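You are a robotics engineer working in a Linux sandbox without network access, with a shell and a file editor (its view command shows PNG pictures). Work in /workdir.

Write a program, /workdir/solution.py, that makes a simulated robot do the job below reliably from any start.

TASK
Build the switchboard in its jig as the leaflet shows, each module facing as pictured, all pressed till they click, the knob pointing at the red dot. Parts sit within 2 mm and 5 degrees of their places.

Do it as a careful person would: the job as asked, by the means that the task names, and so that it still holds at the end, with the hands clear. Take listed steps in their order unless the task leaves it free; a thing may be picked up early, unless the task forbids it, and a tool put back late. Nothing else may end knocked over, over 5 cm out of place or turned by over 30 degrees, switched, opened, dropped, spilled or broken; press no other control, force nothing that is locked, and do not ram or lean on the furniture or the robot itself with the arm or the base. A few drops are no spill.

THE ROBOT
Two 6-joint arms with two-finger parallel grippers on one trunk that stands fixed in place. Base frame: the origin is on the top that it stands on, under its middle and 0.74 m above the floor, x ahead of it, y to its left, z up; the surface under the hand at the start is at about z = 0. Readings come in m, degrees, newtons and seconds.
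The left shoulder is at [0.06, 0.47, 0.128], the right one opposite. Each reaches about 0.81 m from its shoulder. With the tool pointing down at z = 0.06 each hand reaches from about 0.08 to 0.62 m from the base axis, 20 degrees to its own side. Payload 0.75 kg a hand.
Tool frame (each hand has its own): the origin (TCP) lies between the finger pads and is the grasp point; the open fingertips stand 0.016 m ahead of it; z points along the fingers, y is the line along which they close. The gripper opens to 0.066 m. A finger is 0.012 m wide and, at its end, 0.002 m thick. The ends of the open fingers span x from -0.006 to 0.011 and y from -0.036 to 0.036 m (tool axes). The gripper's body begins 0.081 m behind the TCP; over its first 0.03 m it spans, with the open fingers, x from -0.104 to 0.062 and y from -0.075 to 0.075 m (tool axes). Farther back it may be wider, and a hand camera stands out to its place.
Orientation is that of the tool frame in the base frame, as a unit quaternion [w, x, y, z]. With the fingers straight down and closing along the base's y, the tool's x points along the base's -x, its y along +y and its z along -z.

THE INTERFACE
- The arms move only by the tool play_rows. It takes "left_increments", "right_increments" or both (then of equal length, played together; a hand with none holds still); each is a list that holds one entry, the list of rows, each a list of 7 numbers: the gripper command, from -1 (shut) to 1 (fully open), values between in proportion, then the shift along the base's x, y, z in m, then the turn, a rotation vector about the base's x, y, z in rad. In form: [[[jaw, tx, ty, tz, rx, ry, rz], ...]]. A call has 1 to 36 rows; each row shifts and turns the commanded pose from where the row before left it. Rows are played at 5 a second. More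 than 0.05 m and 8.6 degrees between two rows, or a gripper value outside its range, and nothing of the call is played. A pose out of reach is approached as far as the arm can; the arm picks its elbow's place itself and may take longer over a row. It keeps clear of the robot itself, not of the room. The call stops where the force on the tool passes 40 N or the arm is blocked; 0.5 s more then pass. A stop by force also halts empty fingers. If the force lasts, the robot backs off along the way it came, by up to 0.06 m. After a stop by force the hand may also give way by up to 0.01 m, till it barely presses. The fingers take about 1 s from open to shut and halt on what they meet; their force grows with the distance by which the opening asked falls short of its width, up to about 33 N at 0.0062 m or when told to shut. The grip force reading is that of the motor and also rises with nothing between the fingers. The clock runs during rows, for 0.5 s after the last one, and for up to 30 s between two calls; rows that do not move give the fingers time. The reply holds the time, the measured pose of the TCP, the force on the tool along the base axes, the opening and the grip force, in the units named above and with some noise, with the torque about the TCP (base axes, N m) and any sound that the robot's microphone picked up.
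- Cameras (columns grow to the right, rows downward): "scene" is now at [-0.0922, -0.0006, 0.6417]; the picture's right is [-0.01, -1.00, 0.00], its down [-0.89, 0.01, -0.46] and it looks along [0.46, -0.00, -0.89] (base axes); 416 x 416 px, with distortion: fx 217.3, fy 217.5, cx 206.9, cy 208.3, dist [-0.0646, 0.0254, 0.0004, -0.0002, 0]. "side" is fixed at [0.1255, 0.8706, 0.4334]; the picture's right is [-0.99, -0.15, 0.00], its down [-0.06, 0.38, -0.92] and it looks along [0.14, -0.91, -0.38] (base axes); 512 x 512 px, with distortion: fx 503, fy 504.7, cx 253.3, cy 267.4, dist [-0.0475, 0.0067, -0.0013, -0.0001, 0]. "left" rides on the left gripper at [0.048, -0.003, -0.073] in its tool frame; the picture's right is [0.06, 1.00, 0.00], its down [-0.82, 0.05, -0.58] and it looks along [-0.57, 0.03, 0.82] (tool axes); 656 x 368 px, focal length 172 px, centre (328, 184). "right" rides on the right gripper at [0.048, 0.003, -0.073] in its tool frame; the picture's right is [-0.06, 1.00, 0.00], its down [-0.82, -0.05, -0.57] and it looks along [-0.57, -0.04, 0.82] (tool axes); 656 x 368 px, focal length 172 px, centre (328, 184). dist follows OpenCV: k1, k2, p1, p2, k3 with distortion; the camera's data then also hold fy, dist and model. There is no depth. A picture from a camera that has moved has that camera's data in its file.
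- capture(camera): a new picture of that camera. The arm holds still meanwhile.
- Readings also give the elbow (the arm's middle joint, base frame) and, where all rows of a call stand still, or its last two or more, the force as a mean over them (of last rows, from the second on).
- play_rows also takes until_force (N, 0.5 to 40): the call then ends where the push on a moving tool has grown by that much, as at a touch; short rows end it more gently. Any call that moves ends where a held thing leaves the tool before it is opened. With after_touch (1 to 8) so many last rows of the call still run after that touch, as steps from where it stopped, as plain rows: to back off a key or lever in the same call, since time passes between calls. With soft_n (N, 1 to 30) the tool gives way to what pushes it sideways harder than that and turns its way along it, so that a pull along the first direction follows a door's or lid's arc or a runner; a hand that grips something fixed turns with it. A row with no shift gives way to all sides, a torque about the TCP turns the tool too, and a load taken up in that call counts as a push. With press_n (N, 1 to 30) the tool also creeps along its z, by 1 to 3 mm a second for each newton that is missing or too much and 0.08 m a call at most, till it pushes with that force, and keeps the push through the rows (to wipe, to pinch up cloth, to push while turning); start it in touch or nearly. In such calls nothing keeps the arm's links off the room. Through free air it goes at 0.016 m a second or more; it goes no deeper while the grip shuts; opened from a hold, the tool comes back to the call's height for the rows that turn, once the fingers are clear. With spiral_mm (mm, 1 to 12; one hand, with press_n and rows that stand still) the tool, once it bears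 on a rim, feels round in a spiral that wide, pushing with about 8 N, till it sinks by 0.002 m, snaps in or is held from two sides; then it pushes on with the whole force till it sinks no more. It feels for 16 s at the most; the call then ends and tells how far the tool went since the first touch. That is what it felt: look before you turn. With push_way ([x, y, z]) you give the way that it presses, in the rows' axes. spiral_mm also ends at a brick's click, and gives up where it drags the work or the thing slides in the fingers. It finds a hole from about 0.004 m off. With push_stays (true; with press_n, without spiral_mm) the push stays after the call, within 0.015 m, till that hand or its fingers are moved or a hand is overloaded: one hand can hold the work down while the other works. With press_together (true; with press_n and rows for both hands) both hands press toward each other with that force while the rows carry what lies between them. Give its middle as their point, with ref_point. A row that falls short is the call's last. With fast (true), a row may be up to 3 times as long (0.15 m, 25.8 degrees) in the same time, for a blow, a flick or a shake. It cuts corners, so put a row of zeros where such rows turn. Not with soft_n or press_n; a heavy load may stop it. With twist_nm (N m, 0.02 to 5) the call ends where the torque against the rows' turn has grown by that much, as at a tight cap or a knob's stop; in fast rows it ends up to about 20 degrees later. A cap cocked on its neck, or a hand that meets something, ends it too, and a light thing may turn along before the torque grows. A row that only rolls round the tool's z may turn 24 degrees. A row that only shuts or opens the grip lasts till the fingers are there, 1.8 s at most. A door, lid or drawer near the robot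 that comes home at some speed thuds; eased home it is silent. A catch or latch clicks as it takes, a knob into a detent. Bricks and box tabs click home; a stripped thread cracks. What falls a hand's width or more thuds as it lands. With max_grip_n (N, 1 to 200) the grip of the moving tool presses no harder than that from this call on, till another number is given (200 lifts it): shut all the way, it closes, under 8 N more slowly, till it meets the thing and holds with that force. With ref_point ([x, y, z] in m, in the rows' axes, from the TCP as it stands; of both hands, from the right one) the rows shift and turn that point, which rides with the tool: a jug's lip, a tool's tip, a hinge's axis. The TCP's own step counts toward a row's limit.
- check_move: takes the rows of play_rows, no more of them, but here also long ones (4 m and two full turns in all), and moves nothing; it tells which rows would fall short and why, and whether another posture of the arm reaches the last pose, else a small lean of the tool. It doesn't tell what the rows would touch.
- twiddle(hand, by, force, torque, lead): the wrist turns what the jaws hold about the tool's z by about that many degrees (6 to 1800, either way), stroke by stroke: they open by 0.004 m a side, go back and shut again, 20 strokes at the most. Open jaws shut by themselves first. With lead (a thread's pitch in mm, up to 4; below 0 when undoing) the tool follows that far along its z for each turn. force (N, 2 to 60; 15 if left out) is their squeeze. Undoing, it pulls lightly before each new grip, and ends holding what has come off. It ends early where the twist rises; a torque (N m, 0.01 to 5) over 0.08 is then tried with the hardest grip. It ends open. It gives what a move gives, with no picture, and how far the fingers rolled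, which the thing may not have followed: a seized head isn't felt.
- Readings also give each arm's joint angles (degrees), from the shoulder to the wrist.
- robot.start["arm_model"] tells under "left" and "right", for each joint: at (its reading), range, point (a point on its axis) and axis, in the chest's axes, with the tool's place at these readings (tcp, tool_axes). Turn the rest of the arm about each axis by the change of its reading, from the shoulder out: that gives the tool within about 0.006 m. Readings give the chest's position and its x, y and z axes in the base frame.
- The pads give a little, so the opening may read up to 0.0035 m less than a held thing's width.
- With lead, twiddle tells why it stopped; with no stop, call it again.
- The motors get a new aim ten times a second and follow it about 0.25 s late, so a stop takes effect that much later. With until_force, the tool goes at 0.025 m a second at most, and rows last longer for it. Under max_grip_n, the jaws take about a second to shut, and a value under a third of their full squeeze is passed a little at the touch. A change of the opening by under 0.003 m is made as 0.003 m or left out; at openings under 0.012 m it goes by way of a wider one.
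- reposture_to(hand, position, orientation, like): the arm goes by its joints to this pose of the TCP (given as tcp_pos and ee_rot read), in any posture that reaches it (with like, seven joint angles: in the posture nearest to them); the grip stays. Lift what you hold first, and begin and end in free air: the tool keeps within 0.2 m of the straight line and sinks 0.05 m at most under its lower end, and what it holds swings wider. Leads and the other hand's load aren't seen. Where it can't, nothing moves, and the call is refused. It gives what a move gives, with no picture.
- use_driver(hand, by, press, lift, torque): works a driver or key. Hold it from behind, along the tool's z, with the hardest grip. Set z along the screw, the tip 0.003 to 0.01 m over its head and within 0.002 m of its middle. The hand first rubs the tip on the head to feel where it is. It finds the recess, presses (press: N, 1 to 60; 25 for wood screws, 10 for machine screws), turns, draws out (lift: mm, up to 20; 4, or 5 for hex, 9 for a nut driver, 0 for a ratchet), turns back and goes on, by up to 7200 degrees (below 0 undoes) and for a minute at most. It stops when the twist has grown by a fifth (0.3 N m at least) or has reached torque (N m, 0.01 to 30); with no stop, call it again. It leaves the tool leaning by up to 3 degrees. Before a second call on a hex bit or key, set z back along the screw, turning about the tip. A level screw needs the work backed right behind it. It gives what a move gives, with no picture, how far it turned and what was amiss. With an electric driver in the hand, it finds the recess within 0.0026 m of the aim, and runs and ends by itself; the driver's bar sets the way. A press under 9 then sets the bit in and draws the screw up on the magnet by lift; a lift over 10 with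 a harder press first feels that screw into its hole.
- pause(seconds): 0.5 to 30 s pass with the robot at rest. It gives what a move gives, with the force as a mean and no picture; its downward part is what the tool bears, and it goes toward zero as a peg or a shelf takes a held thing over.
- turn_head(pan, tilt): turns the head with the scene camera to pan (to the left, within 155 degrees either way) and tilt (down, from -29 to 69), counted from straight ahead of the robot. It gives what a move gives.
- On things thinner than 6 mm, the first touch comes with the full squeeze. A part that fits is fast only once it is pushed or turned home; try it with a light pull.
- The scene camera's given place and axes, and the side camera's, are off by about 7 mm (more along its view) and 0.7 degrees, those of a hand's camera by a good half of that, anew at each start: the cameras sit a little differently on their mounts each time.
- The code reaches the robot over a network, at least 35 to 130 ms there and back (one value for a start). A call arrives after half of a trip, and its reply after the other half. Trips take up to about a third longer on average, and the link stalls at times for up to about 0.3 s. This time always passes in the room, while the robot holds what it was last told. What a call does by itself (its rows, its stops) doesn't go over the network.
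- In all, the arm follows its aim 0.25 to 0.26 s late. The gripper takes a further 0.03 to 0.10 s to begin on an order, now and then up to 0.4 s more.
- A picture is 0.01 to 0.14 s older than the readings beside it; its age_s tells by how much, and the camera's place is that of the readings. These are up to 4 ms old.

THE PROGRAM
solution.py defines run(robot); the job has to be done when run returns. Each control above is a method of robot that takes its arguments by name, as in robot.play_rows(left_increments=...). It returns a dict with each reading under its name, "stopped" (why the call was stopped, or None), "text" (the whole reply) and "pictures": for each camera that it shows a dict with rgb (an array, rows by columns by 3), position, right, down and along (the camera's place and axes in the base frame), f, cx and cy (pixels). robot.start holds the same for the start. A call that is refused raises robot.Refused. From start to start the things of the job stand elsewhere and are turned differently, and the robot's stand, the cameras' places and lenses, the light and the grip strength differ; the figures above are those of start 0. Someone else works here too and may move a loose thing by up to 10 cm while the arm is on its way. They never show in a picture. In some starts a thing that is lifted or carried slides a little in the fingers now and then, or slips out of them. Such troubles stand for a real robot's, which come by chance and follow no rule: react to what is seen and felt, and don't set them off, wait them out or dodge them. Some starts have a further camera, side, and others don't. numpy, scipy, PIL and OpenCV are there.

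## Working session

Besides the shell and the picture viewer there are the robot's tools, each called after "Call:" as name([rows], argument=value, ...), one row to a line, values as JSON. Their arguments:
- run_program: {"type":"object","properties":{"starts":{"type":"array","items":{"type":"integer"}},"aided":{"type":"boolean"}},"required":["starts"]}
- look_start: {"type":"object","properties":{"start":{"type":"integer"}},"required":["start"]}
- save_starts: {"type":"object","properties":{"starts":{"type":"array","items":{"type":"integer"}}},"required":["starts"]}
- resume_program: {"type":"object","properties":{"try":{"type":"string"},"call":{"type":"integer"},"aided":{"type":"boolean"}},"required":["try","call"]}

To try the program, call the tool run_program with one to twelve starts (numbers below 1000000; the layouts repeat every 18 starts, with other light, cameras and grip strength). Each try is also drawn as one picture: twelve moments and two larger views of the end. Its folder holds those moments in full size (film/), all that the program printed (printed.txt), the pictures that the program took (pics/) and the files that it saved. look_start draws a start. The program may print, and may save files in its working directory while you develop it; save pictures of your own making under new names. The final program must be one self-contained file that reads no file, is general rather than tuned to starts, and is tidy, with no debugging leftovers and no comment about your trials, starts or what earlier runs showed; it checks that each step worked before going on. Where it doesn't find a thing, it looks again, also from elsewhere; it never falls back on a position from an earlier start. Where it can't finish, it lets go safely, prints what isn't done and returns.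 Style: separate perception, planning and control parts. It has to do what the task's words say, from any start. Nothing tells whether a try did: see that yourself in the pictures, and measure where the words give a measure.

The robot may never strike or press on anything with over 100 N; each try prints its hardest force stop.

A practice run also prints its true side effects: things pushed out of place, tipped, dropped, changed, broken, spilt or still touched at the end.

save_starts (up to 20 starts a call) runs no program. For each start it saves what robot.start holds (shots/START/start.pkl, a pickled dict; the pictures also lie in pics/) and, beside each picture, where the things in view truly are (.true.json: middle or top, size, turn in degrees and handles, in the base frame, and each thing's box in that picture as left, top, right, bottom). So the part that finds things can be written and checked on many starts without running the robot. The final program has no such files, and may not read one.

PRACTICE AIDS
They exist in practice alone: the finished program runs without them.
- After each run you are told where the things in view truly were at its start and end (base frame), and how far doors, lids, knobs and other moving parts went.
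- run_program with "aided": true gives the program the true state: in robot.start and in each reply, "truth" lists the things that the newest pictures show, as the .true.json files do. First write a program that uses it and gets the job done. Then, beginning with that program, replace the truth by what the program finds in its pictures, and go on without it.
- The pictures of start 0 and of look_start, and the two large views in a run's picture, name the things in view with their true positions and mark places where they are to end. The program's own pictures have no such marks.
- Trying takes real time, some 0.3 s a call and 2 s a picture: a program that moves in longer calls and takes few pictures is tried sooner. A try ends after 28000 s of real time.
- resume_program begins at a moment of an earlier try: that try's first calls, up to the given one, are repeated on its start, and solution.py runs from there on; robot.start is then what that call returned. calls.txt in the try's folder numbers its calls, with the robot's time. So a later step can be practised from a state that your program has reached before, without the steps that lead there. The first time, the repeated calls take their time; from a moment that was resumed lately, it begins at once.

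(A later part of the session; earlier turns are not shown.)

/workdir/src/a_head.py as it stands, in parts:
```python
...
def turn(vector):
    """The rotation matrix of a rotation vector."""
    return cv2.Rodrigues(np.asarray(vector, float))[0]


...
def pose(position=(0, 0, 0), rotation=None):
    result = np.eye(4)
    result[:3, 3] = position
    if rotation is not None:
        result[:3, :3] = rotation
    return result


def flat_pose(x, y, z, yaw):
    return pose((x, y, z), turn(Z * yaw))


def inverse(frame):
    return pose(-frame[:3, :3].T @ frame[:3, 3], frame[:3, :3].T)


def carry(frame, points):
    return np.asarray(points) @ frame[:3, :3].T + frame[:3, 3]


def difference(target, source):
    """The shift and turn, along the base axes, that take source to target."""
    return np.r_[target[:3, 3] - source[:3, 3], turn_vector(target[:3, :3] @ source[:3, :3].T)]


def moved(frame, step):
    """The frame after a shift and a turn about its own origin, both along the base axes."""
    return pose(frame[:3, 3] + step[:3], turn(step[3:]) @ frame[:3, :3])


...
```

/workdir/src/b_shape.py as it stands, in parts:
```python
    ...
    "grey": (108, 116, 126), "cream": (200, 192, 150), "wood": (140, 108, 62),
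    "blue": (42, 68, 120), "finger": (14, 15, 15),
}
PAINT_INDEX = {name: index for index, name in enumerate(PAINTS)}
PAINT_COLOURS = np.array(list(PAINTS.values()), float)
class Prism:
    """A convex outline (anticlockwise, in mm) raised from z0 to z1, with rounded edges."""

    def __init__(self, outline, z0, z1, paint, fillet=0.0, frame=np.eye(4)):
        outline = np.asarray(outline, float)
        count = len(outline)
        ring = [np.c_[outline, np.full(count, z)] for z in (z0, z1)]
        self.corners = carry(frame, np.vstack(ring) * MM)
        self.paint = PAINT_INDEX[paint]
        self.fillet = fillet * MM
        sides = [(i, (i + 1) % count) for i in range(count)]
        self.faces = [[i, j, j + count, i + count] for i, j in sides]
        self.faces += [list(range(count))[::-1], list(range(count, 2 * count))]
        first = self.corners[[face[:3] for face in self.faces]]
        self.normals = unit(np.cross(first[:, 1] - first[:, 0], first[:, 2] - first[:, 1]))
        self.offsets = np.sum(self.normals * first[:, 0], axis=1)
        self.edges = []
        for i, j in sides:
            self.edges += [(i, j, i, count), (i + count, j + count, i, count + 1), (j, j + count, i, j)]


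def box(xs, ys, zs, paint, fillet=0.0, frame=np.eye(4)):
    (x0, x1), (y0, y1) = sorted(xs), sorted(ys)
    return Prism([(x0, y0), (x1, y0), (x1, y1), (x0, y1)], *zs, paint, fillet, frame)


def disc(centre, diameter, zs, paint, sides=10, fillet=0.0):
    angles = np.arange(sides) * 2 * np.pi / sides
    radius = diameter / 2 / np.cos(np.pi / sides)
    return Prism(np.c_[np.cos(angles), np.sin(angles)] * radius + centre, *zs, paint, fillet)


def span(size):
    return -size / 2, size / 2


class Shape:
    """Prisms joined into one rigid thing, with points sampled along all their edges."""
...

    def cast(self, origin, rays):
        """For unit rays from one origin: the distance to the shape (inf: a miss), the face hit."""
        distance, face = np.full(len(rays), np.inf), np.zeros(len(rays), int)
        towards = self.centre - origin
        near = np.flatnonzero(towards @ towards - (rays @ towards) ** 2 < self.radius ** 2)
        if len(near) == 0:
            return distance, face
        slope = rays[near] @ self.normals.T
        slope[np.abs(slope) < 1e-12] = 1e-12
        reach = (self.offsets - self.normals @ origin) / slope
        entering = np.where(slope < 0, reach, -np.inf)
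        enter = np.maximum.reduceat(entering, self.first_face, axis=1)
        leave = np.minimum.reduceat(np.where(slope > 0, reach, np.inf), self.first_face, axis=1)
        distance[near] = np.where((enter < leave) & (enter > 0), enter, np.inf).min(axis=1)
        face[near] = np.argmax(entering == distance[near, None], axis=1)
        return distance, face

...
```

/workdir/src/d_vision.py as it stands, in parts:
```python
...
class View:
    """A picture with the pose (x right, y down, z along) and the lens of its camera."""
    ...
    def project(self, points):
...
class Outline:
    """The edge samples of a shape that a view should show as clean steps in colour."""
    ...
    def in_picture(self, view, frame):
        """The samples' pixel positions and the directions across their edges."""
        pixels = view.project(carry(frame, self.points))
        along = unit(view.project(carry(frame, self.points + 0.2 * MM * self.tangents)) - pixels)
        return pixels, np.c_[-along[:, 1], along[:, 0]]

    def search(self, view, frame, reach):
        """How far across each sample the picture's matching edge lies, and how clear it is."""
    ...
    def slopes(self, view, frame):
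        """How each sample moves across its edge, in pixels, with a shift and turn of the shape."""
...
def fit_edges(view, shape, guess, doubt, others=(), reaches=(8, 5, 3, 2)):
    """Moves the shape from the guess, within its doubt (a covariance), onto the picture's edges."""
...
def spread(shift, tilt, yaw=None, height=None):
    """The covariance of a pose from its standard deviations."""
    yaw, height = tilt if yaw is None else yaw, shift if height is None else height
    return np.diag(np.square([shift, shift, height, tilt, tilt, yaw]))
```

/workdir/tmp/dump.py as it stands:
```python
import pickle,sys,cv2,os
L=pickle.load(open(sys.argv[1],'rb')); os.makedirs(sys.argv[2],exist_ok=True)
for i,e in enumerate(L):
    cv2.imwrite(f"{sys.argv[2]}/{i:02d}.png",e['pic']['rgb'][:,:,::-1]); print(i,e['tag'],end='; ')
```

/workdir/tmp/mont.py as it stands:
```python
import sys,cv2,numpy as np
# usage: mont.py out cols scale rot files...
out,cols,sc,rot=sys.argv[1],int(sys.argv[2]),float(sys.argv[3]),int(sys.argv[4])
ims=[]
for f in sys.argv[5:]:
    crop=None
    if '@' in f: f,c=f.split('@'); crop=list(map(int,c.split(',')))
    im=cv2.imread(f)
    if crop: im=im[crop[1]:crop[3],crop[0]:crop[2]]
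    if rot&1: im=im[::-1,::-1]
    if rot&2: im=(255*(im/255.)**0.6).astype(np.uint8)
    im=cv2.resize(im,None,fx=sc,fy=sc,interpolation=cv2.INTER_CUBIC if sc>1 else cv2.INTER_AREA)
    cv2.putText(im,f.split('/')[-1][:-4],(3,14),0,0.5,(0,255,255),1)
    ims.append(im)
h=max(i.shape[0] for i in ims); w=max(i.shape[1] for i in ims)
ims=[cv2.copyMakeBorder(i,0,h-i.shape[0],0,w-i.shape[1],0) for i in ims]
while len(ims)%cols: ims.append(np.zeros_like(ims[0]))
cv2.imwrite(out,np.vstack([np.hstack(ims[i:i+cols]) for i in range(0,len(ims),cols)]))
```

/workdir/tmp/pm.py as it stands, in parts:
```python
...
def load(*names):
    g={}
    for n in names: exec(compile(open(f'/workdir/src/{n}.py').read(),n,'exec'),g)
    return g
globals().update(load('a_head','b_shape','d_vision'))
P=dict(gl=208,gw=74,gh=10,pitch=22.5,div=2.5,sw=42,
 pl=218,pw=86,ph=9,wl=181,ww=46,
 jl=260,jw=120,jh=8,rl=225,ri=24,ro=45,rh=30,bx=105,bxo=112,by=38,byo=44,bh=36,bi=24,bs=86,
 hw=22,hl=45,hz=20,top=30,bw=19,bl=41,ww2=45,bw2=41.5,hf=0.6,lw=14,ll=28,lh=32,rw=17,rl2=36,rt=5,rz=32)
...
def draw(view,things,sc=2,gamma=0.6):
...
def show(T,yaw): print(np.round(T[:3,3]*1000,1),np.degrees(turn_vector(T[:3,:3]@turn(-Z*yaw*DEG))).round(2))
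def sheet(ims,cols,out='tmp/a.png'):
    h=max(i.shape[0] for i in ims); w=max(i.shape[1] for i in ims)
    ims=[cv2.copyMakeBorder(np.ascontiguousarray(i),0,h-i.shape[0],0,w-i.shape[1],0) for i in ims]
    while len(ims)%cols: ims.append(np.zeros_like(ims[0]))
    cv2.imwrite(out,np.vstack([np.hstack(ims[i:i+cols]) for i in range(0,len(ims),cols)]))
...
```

View /workdir/tmp/a.png

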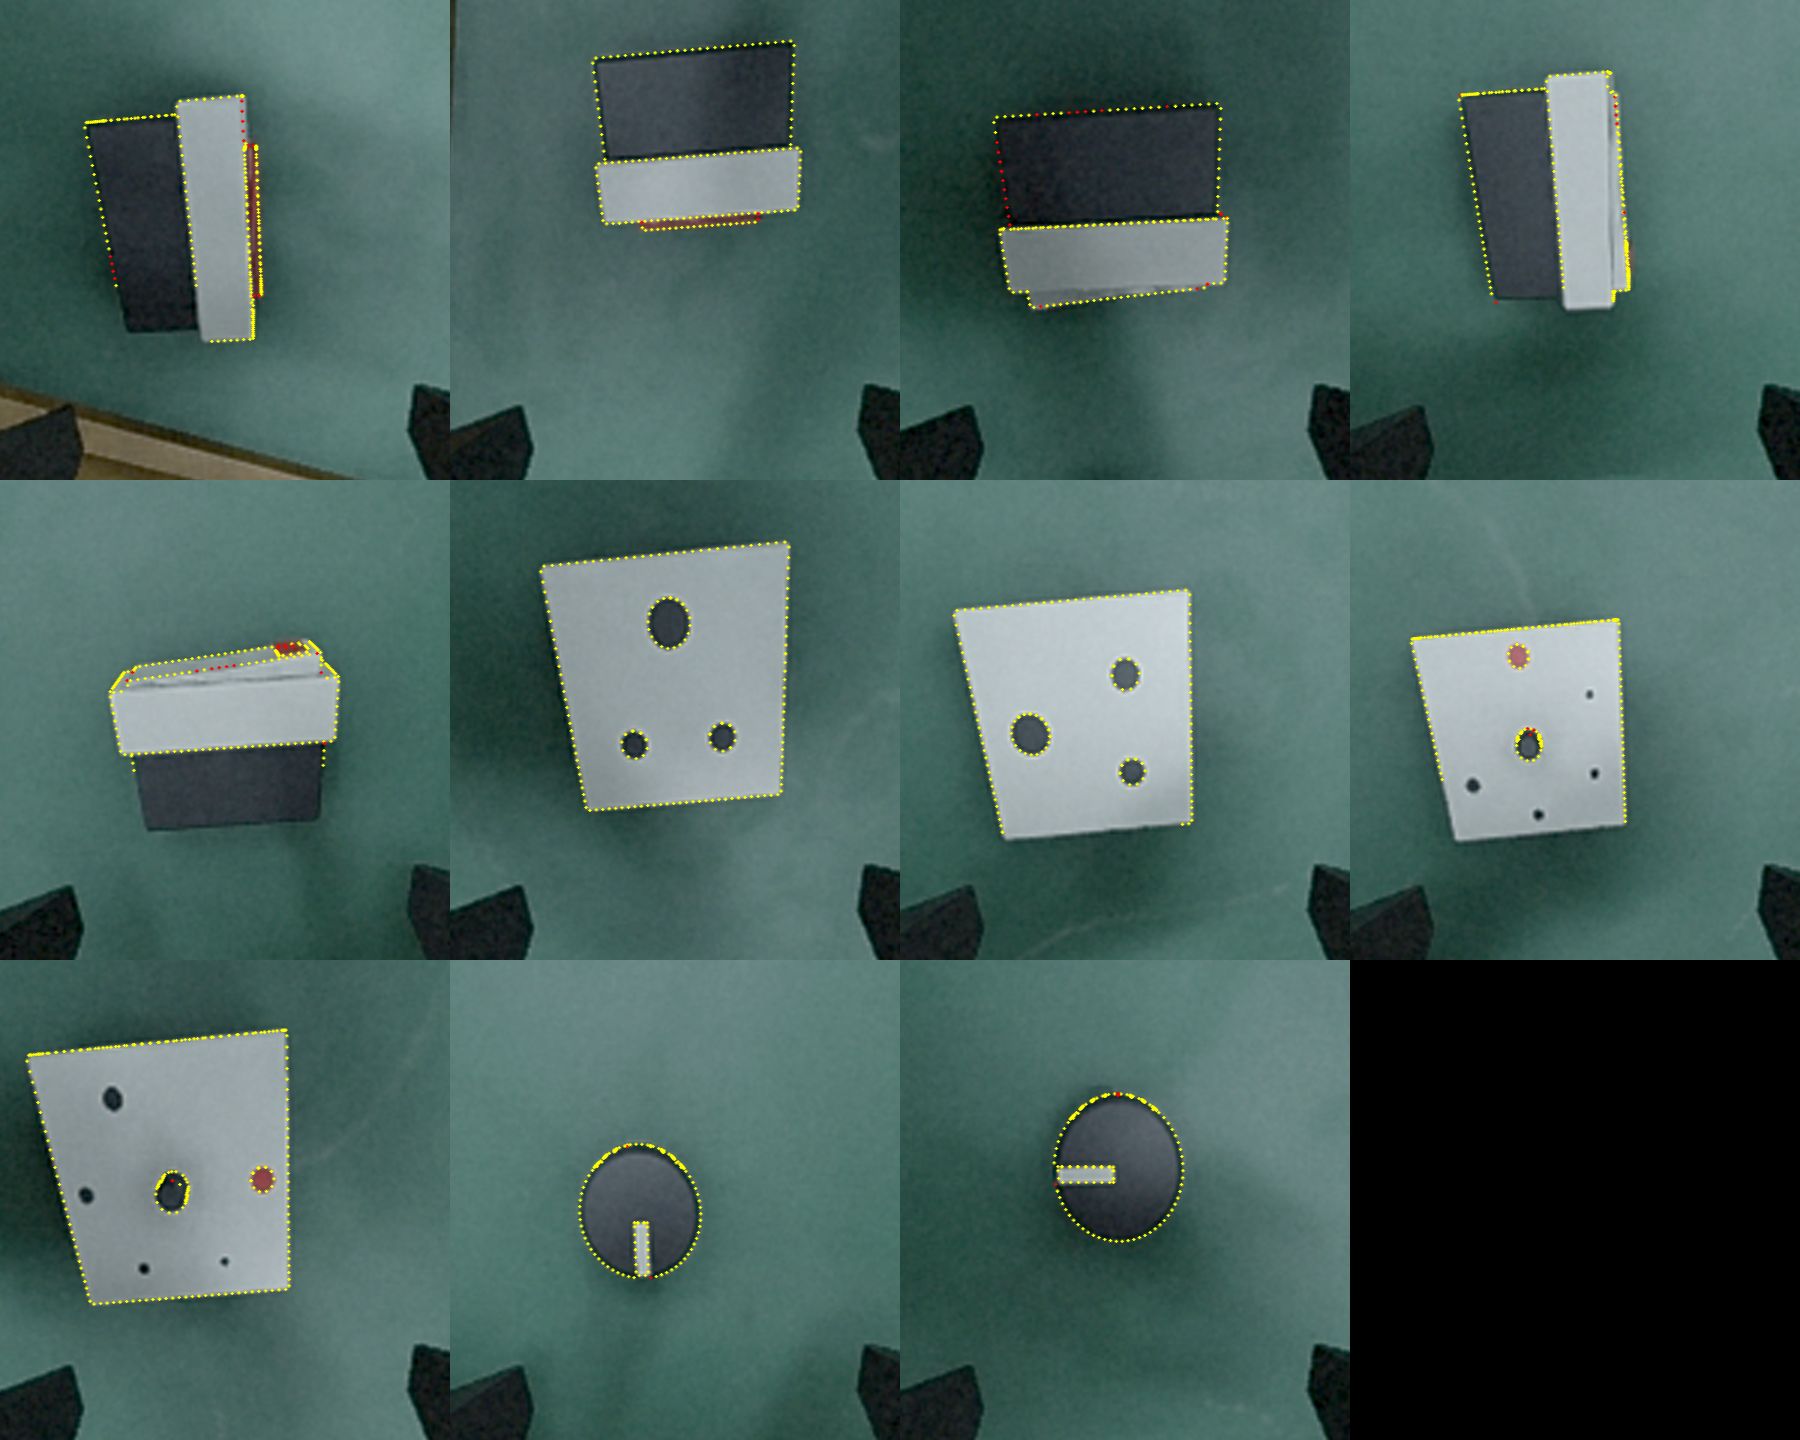

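View /workdir/tmp/b.png

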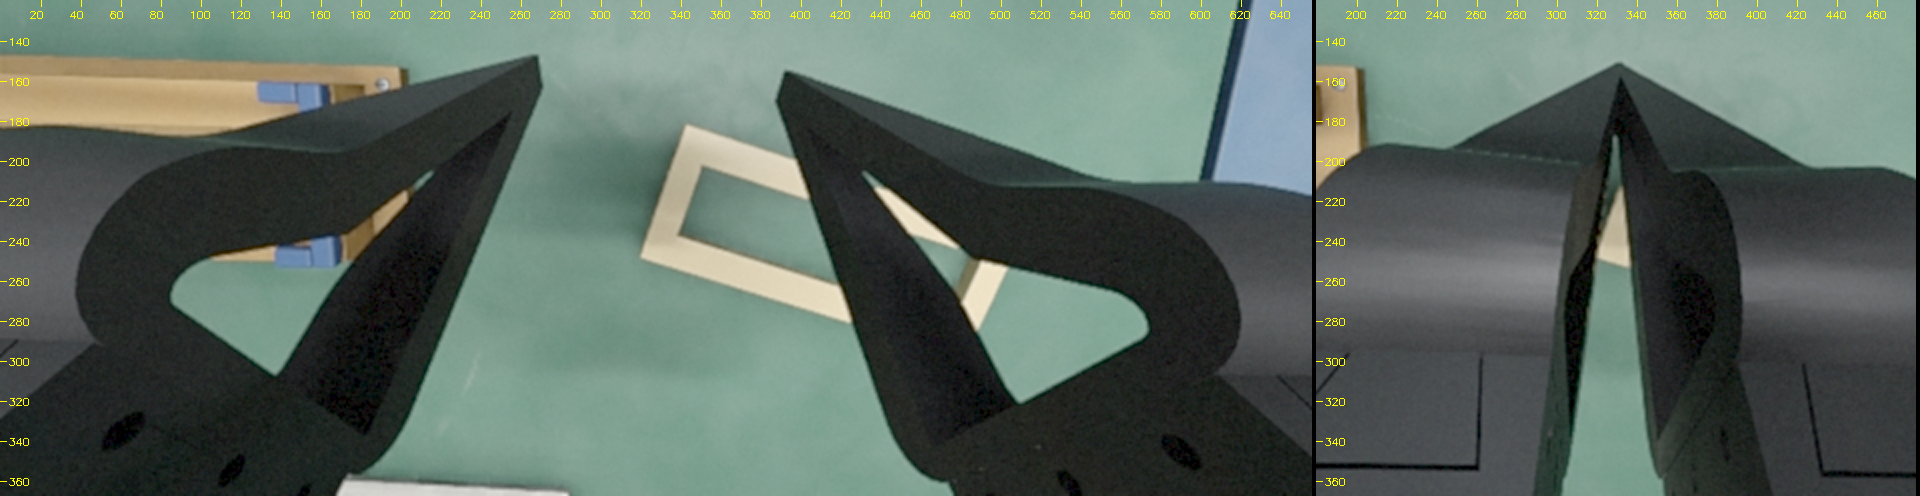

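```bash
cd /workdir; for s in 0 4 9; do python3 tmp/dump.py runs/005_start$s/log.pkl d5_$s >/dev/null; done; python3 tmp/mont.py tmp/b.png 3 3 3 d5_0/02.png@230,90,440,220 d5_4/02.png@230,90,440,220 d5_9/02.png@230,90,440,220
python3 - <<'E'
import re
s=open('src/b_shape.py').read()
s=s.replace('''    """A convex outline (anticlockwise, in mm) raised from z0 to z1, with rounded edges."""

    def __init__(self, outline, z0, z1, paint, fillet=0.0, frame=np.eye(4)):
        outline = np.asarray(outline, float)
        count = len(outline)
        ring = [np.c_[outline, np.full(count, z)] for z in (z0, z1)]
        self.corners = carry(frame, np.vstack(ring) * MM)
''','''    """A convex solid between two outlines (anticlockwise, in mm) at heights zs, with round edges."""

    def __init__(self, lower, upper, zs, paint, fillet=0.0, frame=np.eye(4)):
        count = len(lower)
        rings = [np.c_[outline, np.full(count, z)] for outline, z in zip((lower, upper), zs)]
        self.corners = carry(frame, np.vstack(rings) * MM)
''')
s=s.replace('''def box(xs, ys, zs, paint, fillet=0.0, frame=np.eye(4)):
    (x0, x1), (y0, y1) = sorted(xs), sorted(ys)
    return Prism([(x0, y0), (x1, y0), (x1, y1), (x0, y1)], *zs, paint, fillet, frame)
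''','''def rectangle(xs, ys):
    (x0, x1), (y0, y1) = sorted(xs), sorted(ys)
    return [(x0, y0), (x1, y0), (x1, y1), (x0, y1)]


def box(xs, ys, zs, paint, fillet=0.0, frame=np.eye(4)):
    return Prism(rectangle(xs, ys), rectangle(xs, ys), zs, paint, fillet, frame)
''')
s=s.replace('''    return Prism(np.c_[np.cos(angles), np.sin(angles)] * radius + centre, *zs, paint, fillet)
''','''    outline = np.c_[np.cos(angles), np.sin(angles)] * radius + centre
    return Prism(outline, outline, zs, paint, fillet)
''')
open('src/b_shape.py','w').write(s)
E
cat >> tmp/pm.py <<'E'
def q2R(q): return Rotation.from_quat([q[1],q[2],q[3],q[0]]).as_matrix()
def tool_of(state,side): return pose(state[side+'_tcp_pos'],q2R(state[side+'_ee_rot']))
P.update(fa=-3.4,fb=6,fz=16,fy=0,ft=1.5,fc=-18,fd=20,fy1=2,fT=16)
def fingers(p,w):
    h=w/2/MM
    return [Prism(rectangle((p['fc'],p['fd']),(s*(h+p['fy1']),s*(h+p['fy1']+p['fT']))),rectangle((p['fa'],p['fb']),(s*(h+p['fy']),s*(h+p['fy']+p['ft']))),(-25,p['fz']),'finger') for s in (1,-1)]
E
cat > tmp/t2.py <<'E'
import sys,pickle,time; sys.path.insert(0,'tmp')
from pm import *
from scipy.optimize import least_squares
np.set_printoptions(precision=2,suppress=True,linewidth=200)
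obs=[];cams={}
for s in (0,4,9):
    for e in pickle.load(open(f'runs/005_start{s}/log.pkl','rb')):
        if e['tag']=='finger':
            v=View(e['pic']); T=tool_of(e['state'],e['cam']); v.frame=inverse(T)@v.frame
            obs.append((v,e['state'][e['cam']+'_grip_width'],cams.setdefault((s,e['cam']),len(cams))))
print([o[1] for o in obs[:5]], obs[0][0].frame.round(4), obs[5][0].frame.round(4))
names='fa fb fy ft fc fd fy1 fT'.split(); C=np.zeros((len(cams),6)); n=len(names)
PAINT_COLOURS[PAINT_INDEX['finger']]=(5,5,5)
for reach in (10,8,6,4,3,2,2,2):
    Js=[];rs=[];ws=[]
    for v,w,c in obs:
        if w<0.01: continue
        sh=Shape(fingers(P,w),1.5); F=moved(np.eye(4),C[c]); ol=Outline(v,sh,F)
        keep=ol.points[:,2]>-0.022; keep&=(ol.points[:,0]<0)|(ol.points[:,2]>-0.012)
        for a in ('index','points','tangents','contrast'): setattr(ol,a,getattr(ol,a)[keep])
        off,cl=ol.search(v,F,reach); px,ac=ol.in_picture(v,F)
        J=np.zeros((len(ol),n+6*len(cams))); J[:,n+6*c:n+6*c+6]=ol.slopes(v,F)
        for j,k in enumerate(names):
            for h in (1e-3,-1e-3):
                s2=Shape(fingers({**P,k:P[k]+h},w),1.5)
                if len(s2.points)==len(sh.points): break
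            J[:,j]=np.sum((v.project(carry(F,s2.points[ol.index]))-px)*ac,1)/h
        Js.append(J);rs.append(off);ws.append(cl**2)
    J=np.vstack(Js);r=np.concatenate(rs);w0=np.concatenate(ws); x=np.zeros(J.shape[1])
    pri=np.r_[np.full(n,1/3**2),np.tile([1/.001**2]*3+[1/.003**2]*3,len(cams))]; back=np.r_[np.zeros(n),-C.ravel()]
    for s in np.geomspace(reach,max(.5,reach/4),5):
        w=w0/(1+((r-J@x)/s)**2)**2; x=np.linalg.solve(J.T@(w[:,None]*J)+np.diag(pri),J.T@(w*r)+pri*back)
    for j,k in enumerate(names): P[k]+=x[j]
    C+=x[n:].reshape(-1,6)
res=r-J@x; print(np.mean(np.abs(res)<.9),np.sqrt(np.sum(w*res**2)/w.sum()),{k:round(float(P[k]),2) for k in names}); print(np.c_[C[:,:3]*1000,np.degrees(C[:,3:])])
ims=[draw(v,[(Shape(fingers(P,w),1.5),moved(np.eye(4),C[c]))],sc=2)[260:640,250:1060] for v,w,c in (obs[0],obs[17])]
sheet(ims,2)
E
python3 tmp/t2.py; python3 -c "
import cv2,numpy as np
a=cv2.imread('tmp/a.png');b=cv2.imread('tmp/b.png'); b=cv2.resize(b,(a.shape[1],b.shape[0]*a.shape[1]//b.shape[1]),interpolation=cv2.INTER_AREA); cv2.imwrite('tmp/a.png',np.vstack([a,b]))"
```

```text
[0.0659, 0.05, 0.0331, 0.0169, 0.0] [[-0.06 -0.82 -0.57  0.05]
 [ 1.   -0.05 -0.03  0.  ]
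 [-0.   -0.57  0.82 -0.07]
 [ 0.    0.    0.    1.  ]] [[ 0.06 -0.82 -0.57  0.05]
 [ 1.    0.05  0.04 -0.  ]
 [-0.   -0.58  0.82 -0.07]
 [ 0.    0.    0.    1.  ]]
0.9910946196660483 0.19916676798881608 {'fa': -1.54, 'fb': 8.31, 'fy': -0.0, 'ft': 1.68, 'fc': -16.64, 'fd': 15.95, 'fy1': 4.16, 'fT': 17.0}
[[-1.92  2.68  3.09  0.01  0.    0.  ]
 [-4.48 -0.65 -0.3  -0.1   0.02  0.19]
 [ 0.71 -2.27  1.27 -0.07  0.02  0.12]
 [ 4.87 -0.19  1.9  -0.1  -0.    0.44]
 [-0.12 -0.59 -1.42 -0.06  0.    0.08]
 [ 0.94  1.57 -3.4  -0.04 -0.04  0.19]]
```

View /workdir/tmp/a.png

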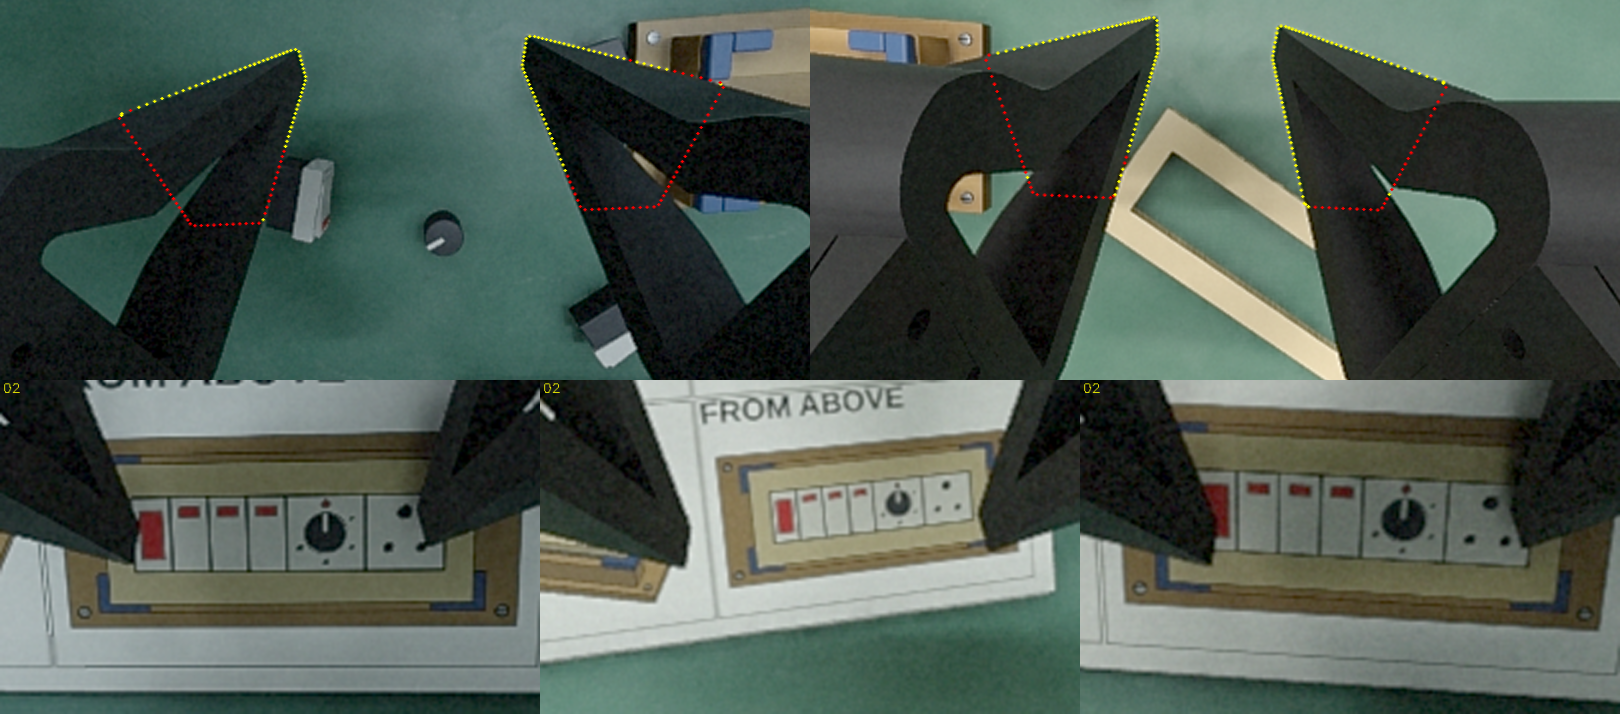

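```bash
cd /workdir; cat > src/c_parts.py <<'E'
# ======================================================================================
# The parts, in mm, each standing on z = 0 and facing +y as in the leaflet
# ======================================================================================

PITCH, SLOT_DEPTH, DIVIDER = 23.0, 42.3, 2.65
GRID_SIZE, PLATE_SIZE, PLATE_WINDOW = (208.0, 73.5, 10.0), (218.0, 86.0, 9.0), (185.0, 46.7)
JIG_SIZE, RAIL_TOP, STOP_TOP = (269.0, 115.2, 8.0), 28.2, 34.3
BODY_HEIGHT, MODULE_HEIGHT, MODULE_LENGTH, NARROW, WIDE = 18.2, 30.0, 45.0, 22.2, 45.2
KNOB_WIDTH, KNOB_HEIGHT, SHAFT_TOP = 25.0, 13.5, 38.0
FINGER_TIP, FINGER_MIDDLE = 16.0, 3.4


def frame_prisms(size, window, paint):
    zs = (0, size[2])
    return ([box(span(size[0]), (s * window[1] / 2, s * size[1] / 2), zs, paint) for s in (1, -1)]
            + [box((s * window[0] / 2, s * size[0] / 2), span(window[1]), zs, paint) for s in (1, -1)])


def grid_prisms():
    dividers = [box(np.add(span(DIVIDER), k * PITCH), span(SLOT_DEPTH), (0, GRID_SIZE[2]), "grey")
                for k in (-3, -2, -1, 0, 2)]
    return frame_prisms(GRID_SIZE, (8 * PITCH - DIVIDER, SLOT_DEPTH), "grey") + dividers


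def jig_prisms():
    prisms = [box(span(JIG_SIZE[0]), span(JIG_SIZE[1]), (0, JIG_SIZE[2]), "wood", 1.2)]
    for s in (1, -1):
        prisms.append(box(span(230), (s * 23.5, s * 48.0), (JIG_SIZE[2], RAIL_TOP), "wood", 1.2))
        for t in (1, -1):
            prisms.append(box((t * 104.6, t * 115.7), (s * 24, s * 47.7), (RAIL_TOP, STOP_TOP), "blue", 2))
            prisms.append(box((t * 85.1, t * 104.6), (s * 37.3, s * 47.7), (RAIL_TOP, STOP_TOP), "blue", 2))
    return prisms


def module_prisms(width):
    return [box(span(width), span(MODULE_LENGTH), (BODY_HEIGHT, MODULE_HEIGHT), "white", 0.3),
            box(span(width - 3), span(41.3), (0, BODY_HEIGHT), "dark", 0.3)]


def printed_dot(centre, diameter, paint):
    return disc(centre, diameter, (MODULE_HEIGHT, MODULE_HEIGHT + 0.1), paint)


def make_shapes():
    paddle = pose((0, 0, 32.6 * MM), turn(X * 3.9 * DEG))
    scale = [printed_dot((-17.5 * np.sin(k * np.pi / 3), 17.5 * np.cos(k * np.pi / 3)), 1.2 + 0.5 * k, "dark")
             for k in range(2, 6)]
    return {
        "jig": Shape(jig_prisms(), 3.0),
        "grid": Shape(grid_prisms(), 3.0),
        "plate": Shape(frame_prisms(PLATE_SIZE, PLATE_WINDOW, "cream"), 3.0),
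        "pilot": Shape(module_prisms(NARROW) + [box(span(14), span(27.8), (30, 32.2), "red", 0.3)], 1.5),
        "rocker": Shape(module_prisms(NARROW) + [
            box(span(16.5), span(38.6), (-4, 0), "white", 0.3, paddle),
            box(span(10), (11.4, 17.7), (0, 0.1), "red", 0, paddle)], 1.5),
        "regulator": Shape(module_prisms(WIDE) + scale + [
            disc((0, 0), 5.6, (MODULE_HEIGHT, SHAFT_TOP), "dark", 12),
            printed_dot((0, 17.5), 4.5, "red")], 1.5),
        "outlet": Shape(module_prisms(WIDE) + [
            printed_dot((0, 12), 8, "dark"),
            printed_dot((9.6, -9.2), 5.6, "dark"), printed_dot((-9.6, -9.2), 5.6, "dark")], 1.5),
        "knob": Shape([disc((0, 0), KNOB_WIDTH, (0, KNOB_HEIGHT), "dark", 32, 0.8),
                       box(span(2.6), (1.0, 11.6), (KNOB_HEIGHT, KNOB_HEIGHT + 0.4), "white")], 1.0),
    }


def finger_prisms(opening):
    """The wedges of both fingers in the tool frame."""
    half = opening / 2 / MM
    return [Prism(rectangle((-16.6, 16.0), (s * (half + 4.2), s * (half + 21.2))),
                  rectangle((-1.5, 8.3), (s * half, s * (half + 1.7))), (-25, FINGER_TIP), "finger")
            for s in (1, -1)]


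def knuckle_prisms(opening):
    """The thick roots of the fingers, which fill much of a hand camera's picture."""
    half = opening / 2 / MM
    return [Prism(rectangle((-30, 25), (s * (half + 6), s * (half + 70))),
                  rectangle((-16.6, 19), (s * (half + 3), s * (half + 70))), (-66, -22), "finger")
            for s in (1, -1)]


SHAPES = make_shapes()
E
cat >> src/d_vision.py <<'E'


def hide_fingers(view, tool, opening):
    """Marks the pixels behind the fingers of the hand that carries the camera."""
    for prism in finger_prisms(opening) + knuckle_prisms(opening):
        corners = np.clip(view.project(carry(tool, prism.corners)), -5000, 5000)
        cv2.fillConvexPoly(view.hidden, cv2.convexHull(np.round(corners).astype(np.int32)), 1)
    view.hidden = cv2.dilate(view.hidden, np.ones((5, 5), np.uint8))


def find_mount(picture, stated_mount, opening):
    """Where a hand camera truly sits in its tool frame, judged by the outline of the fingers."""
    view = View(picture, stated_mount)
    fingers = Shape(finger_prisms(opening), 1.5)
    fingers.keep_edges(fingers.points[:, 2] > np.where(fingers.points[:, 0] < 0, -22, -12) * MM)
    fits = [fit_edges(view, fingers, pose((x * MM, y * MM, 0)), spread(6 * MM, 0.15 * DEG), reaches=(10, 7, 4, 2))
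            for x in (0, -4, 4) for y in (0, -4, 4)]
    best = max(fits, key=lambda fit: fit.agreement)
    return inverse(best.frame) @ stated_mount, best.agreement
E
python3 - <<'E'
s=open('/workdir/src/b_shape.py').read()
s=s.replace('''    def cast(self''','''    def keep_edges(self, wanted):
        self.points, self.tangents, self.left, self.right, self.fillets = (
            column[wanted] for column in (self.points, self.tangents, self.left, self.right, self.fillets))

    def cast(self''').replace('"finger": (14, 15, 15)','"finger": (12, 13, 13)')
open('/workdir/src/b_shape.py','w').write(s)
s=open('/workdir/tmp/pm.py').read().replace("load('a_head','b_shape','d_vision')","load('a_head','b_shape','c_parts','d_vision')")
open('/workdir/tmp/pm.py','w').write(s)
E
cat > tmp/t3.py <<'E'
import sys,pickle,time; sys.path.insert(0,'tmp')
from pm import *
np.set_printoptions(precision=2,suppress=True,linewidth=200)
out={}; ims=[]
J0={0:(.336,-.038,-89.5),4:(.335,0.01,-90),9:(.32,0,-90)}
for s in (0,4,9):
    L=pickle.load(open(f'runs/005_start{s}/log.pkl','rb'))
    v=View(L[0]['pic']); 
    f=max((fit_edges(v,SHAPES['jig'],flat_pose(x,y,0,-90*DEG),spread(.02,.001,.1,.001),reaches=(6,4,3,2)) for x in (.29,.31,.33,.35) for y in np.arange(-.06,.07,.02)),key=lambda f:f.agreement)
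    print(s,'scene jig',f.agreement,end=' '); show(f.frame,-90); JG=f.frame
    for side in ('right','left'):
        e=[e for e in L if e['tag']=='finger' and e['cam']==side][0]
        st=inverse(tool_of(e['state'],side))@View(e['pic']).frame
        M,ag=find_mount(e['pic'],st,e['state'][side+'_grip_width']); print(side,'mount',ag,(M[:3,3]-st[:3,3])*1000)
        E=np.zeros(6); obs=[]
        for e in L:
            if e['cam']!=side or e['tag'] in('finger','leaflet'): continue
            v=View(e['pic']); T=v.frame@inverse(st)
            if e['tag']=='jig': sh=SHAPES['jig']; G=JG
            else:
                t=[t for t in e['truth'] if t['name']==e['tag']]
                if not t: continue
                t=t[0]; sh=SHAPES[{'module grid':'grid','face plate':'plate','outlet module':'outlet','fan regulator':'regulator'}[e['tag']]]; G=flat_pose(*t['centre'][:2],0,t['yaw']*DEG)
            best=None
            for tr in range(40):
                rng=np.random.default_rng(tr); Tt=moved(T,E+(tr>0)*rng.normal(size=6)*[.005,.005,.003,.03,.03,.06]); v.frame=Tt@M; v.hidden[:]=0; hide_fingers(v,Tt,0.066)
                f=fit_edges(v,sh,G,spread(.02,.1),reaches=(16,12,8,5,3,2))
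                if best is None or f.agreement>best[0].agreement: best=(f,Tt)
                if f.agreement>.86 and f.count>100: break
            f,Tt=best; true=G@inverse(f.frame)@Tt; d=difference(true,T)
            if f.agreement>.8: E=d
            q=np.radians(e['state'][side+'_joint angles'])[[0,1,3,4,5,6]]
            print('  ',e['tag'][:8],round(f.agreement,2),np.degrees(q).round(0).astype(int),(d[:3]*1000).round(1),np.degrees(d[3:]).round(1),np.degrees(T[:3,:3].T@d[3:]).round(1)) if s==0 else 0
            obs.append(dict(tag=e['tag'],T=T,q=q,rel=inverse(Tt)@f.frame,G=G,ag=f.agreement,info=f.information,Rt=Tt[:3,:3],F=e['state'][side+'_force']))
        out[s,side]=obs
pickle.dump(out,open('tmp/kobs.pkl','wb'))
v.frame=Tt@M; im=v.rgb.copy(); im[v.hidden>0]+=(60,0,0); cv2.imwrite('tmp/a.png',np.clip(im,0,255).astype(np.uint8)[:,:,::-1])
E
time python3 tmp/t3.py
```

```text
0 scene jig 0.9765625 [337.6 -34.1   0. ] [ 0.   -0.   -0.27]
right mount 0.9017857142857143 [ 2.45 -2.44 -3.61]
   jig 0.95 [52 24 79  0 76 52] [-1.9  3.5 -2.1] [ 1.4 -1.9 -0.7] [-1.4 -1.9  0.7]
   jig 0.98 [55 24 75  0 82 15] [-2.7  3.5 -2. ] [ 1.7 -1.8 -0.7] [-0.1 -2.5  0.7]
   jig 0.99 [ 58  29  72   1  80 -31] [-3.4  2.8 -2.1] [ 2.  -1.8 -0.7] [ 1.7 -2.1  0.7]
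   jig 0.96 [ 58  29  71   1  83 -72] [-3.4  1.  -4. ] [ 2.8 -1.8 -0.8] [ 3.2 -1.1  0.7]
   jig 0.99 [ 63  60  14 -10 122 -42] [-3.5  2.9 -3.7] [ 2.4 -1.9 -0.4] [ 2.1 -2.1  1. ]
   jig 0.95 [ 59  14  95 -12  57  35] [-4.7  4.3 -0.2] [ 2.2 -1.9 -0.1] [-0.9 -2.7  0.5]
   jig 0.99 [53 21 75  0 86 73] [-1.7  3.3 -2.4] [ 1.5 -1.8 -0.6] [-2.1 -1.1  0.7]
   jig 0.98 [ 53  21  85   0  76 113] [-1.8  3.1 -2.3] [ 1.6 -2.  -0.4] [-2.5  0.4  0.4]
   jig 0.96 [41 35 66 21 93 60] [-2.7  1.3 -5.4] [ 0.7 -2.7 -1.4] [-2.  -2.2  0.7]
   jig 0.95 [ 68  16  86 -19  74  72] [-4.1  5.3 -1.5] [ 2.1 -1.5  0.2] [-2.1 -1.4  0.6]
   jig 0.95 [56 30 55 -1 96 -4] [-2.9  2.2 -2.7] [ 2.1 -1.9 -0.7] [ 0.6 -2.7  0.8]
   jig 0.98 [ 64  58  14 -13 126 -25] [-3.3  2.9 -4. ] [ 2.2 -2.  -0.3] [ 1.4 -2.4  1. ]
   jig 0.96 [55 17 91 -4 59 11] [-3.3  3.8  0.3] [ 1.7 -1.8 -0.6] [ 0.2 -2.5  0.6]
   jig 0.93 [53 28 73 -1 80 53] [-2.3  3.2 -2.3] [ 1.5 -1.9 -0.6] [-1.5 -1.9  0.7]
   outlet m 1.0 [ 47 -17 131  -1  66  48] [-1.1  7.8  0.5] [ 0.8 -1.8 -0.6] [-0.8 -1.8  0.7]
   outlet m 1.0 [ 55 -16 131   0  65 -14] [-3.1  7.9  0.9] [ 1.2 -2.  -0.6] [ 1.5 -1.8  0.7]
   outlet m 0.99 [ 25 -10 129  16  72  48] [ 1.3  3.2 -1.6] [-0.1 -1.7 -1. ] [-1.  -1.6  0.7]
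   fan regu 0.93 [ 70  -7 122  -1  67  71] [-3.4  9.1  0.7] [ 2.2 -0.5 -0.7] [-2.2 -0.5  0.7]
   fan regu 0.91 [ 75  -4 118  -1  66   6] [-5.4  8.8  0.9] [ 2.3 -1.  -0.7] [ 0.2 -2.5  0.7]
   fan regu 0.92 [ 50  -7 126  20  67  71] [-4.1  7.5  3.8] [-0.4 -4.8 -1.4] [-2.4 -4.3  0.8]
left mount 1.0 [4.33 0.4  0.1 ]
   jig 0.94 [53 22 82  0 75 52] [-0.4  0.  -0.6] [-1.2  3.3  6.3] [ 1.2  3.3 -6.3]
   jig 0.98 [55 30 64  0 86 16] [ 0.5  0.3 -0.4] [-1.   3.5  5.7] [ 3.1  2.  -5.7]
   jig 0.89 [ 57  30  72   1  80 -33] [ 0.5 -0.1  0.1] [-1.2  3.5  6.1] [ 3.7 -1.4 -5.9]
   jig 0.92 [ 58  25  76   1  82 -72] [-0.7  0.2 -0.9] [-1.4  3.1  6.1] [ 1.5 -3.4 -5.9]
   jig 0.99 [ 65  59  17 -11 124 -32] [2.3 1.6 0. ] [-0.7  1.8  4.4] [ 3.3 -0.9 -3.3]
   jig 0.92 [ 62  13  97 -14  54  35] [ 2.2  3.5 -4.3] [-2.3  3.8  6.6] [ 1.6  2.1 -7.5]
   jig 0.97 [52 21 75 -3 84 69] [-0.4  0.4 -1.5] [-1.4  3.5  5.8] [ 0.2  3.8 -5.7]
   jig 0.97 [ 53  22  82  -2  77 110] [-1.   0.2 -0.9] [-1.3  3.5  6.3] [-2.5  3.  -6.1]
   jig 0.96 [39 37 62 19 94 56] [ 1.3 -2.   3.8] [-0.4  3.7  5. ] [ 1.2  3.7 -5. ]
   jig 0.93 [ 66  13  91 -21  70  69] [ 1.7  4.6 -6.1] [-2.5  3.3  6.2] [ 0.3  3.5 -6.6]
   jig 0.96 [57 20 69  0 89 -6] [ 1.1  0.8 -0.5] [-1.3  3.9  5.3] [ 3.9  0.6 -5.4]
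   jig 0.98 [ 64  57  19 -13 124 -32] [ 2.2  2.1 -0.9] [-1.   1.7  4.4] [ 3.3 -0.9 -3.4]
   jig 0.95 [58 14 95 -4 58 15] [ 1.5  1.3 -2. ] [-1.9  4.   6.4] [ 2.7  1.5 -7.2]
   jig 0.92 [56 28 73 -1 80 55] [-0.   0.4  0.1] [-0.9  3.4  6.2] [ 0.9  3.5 -6.1]
   module g 0.99 [ 49  -5 122  -1  63  49] [-2.1  3.4  2. ] [-1.2  3.2  7.4] [ 1.1  3.3 -7.4]
   module g 0.99 [ 55  -3 121   0  63 -14] [-1.9  3.5  2.4] [-0.9  3.2  7.4] [ 3.3  0.3 -7.4]
   module g 1.0 [ 31   1 120  17  70  53] [-0.8 -1.   6.9] [-0.6  2.8  6.9] [ 1.5  2.8 -6.7]
   face pla 0.83 [21 27 78  0 76 22] [-0.9  1.3  1.7] [-2.6  2.2  6.3] [ 2.6  2.3 -6.3]
   face pla 0.91 [ 25  27  79   0  75 -45] [-0.7  1.4  1.9] [-2.5  2.4  6.4] [ 3.2 -1.6 -6.3]
   face pla 0.8 [12 42 56 12 98 41] [1.7 0.9 5. ] [-1.6  3.1  5.3] [ 1.7  3.6 -4.9]
4 scene jig 0.9765258215962441 [335.   25.4  -0.2] [-0.   -0.    0.31]
right mount 0.9734513274336283 [-0.51  2.47 -1.4 ]
left mount 0.9824561403508771 [-4.69  0.27 -2.24]
9 scene jig 0.9588414634146342 [334.5  12.5  -0.4] [-0.    0.    0.54]
right mount 0.9736842105263158 [0.21 0.71 1.86]
left mount 1.0 [-0.99 -1.56  3.21]
real	0m31.684s
user	0m48.330s
sys	0m1.954s
```

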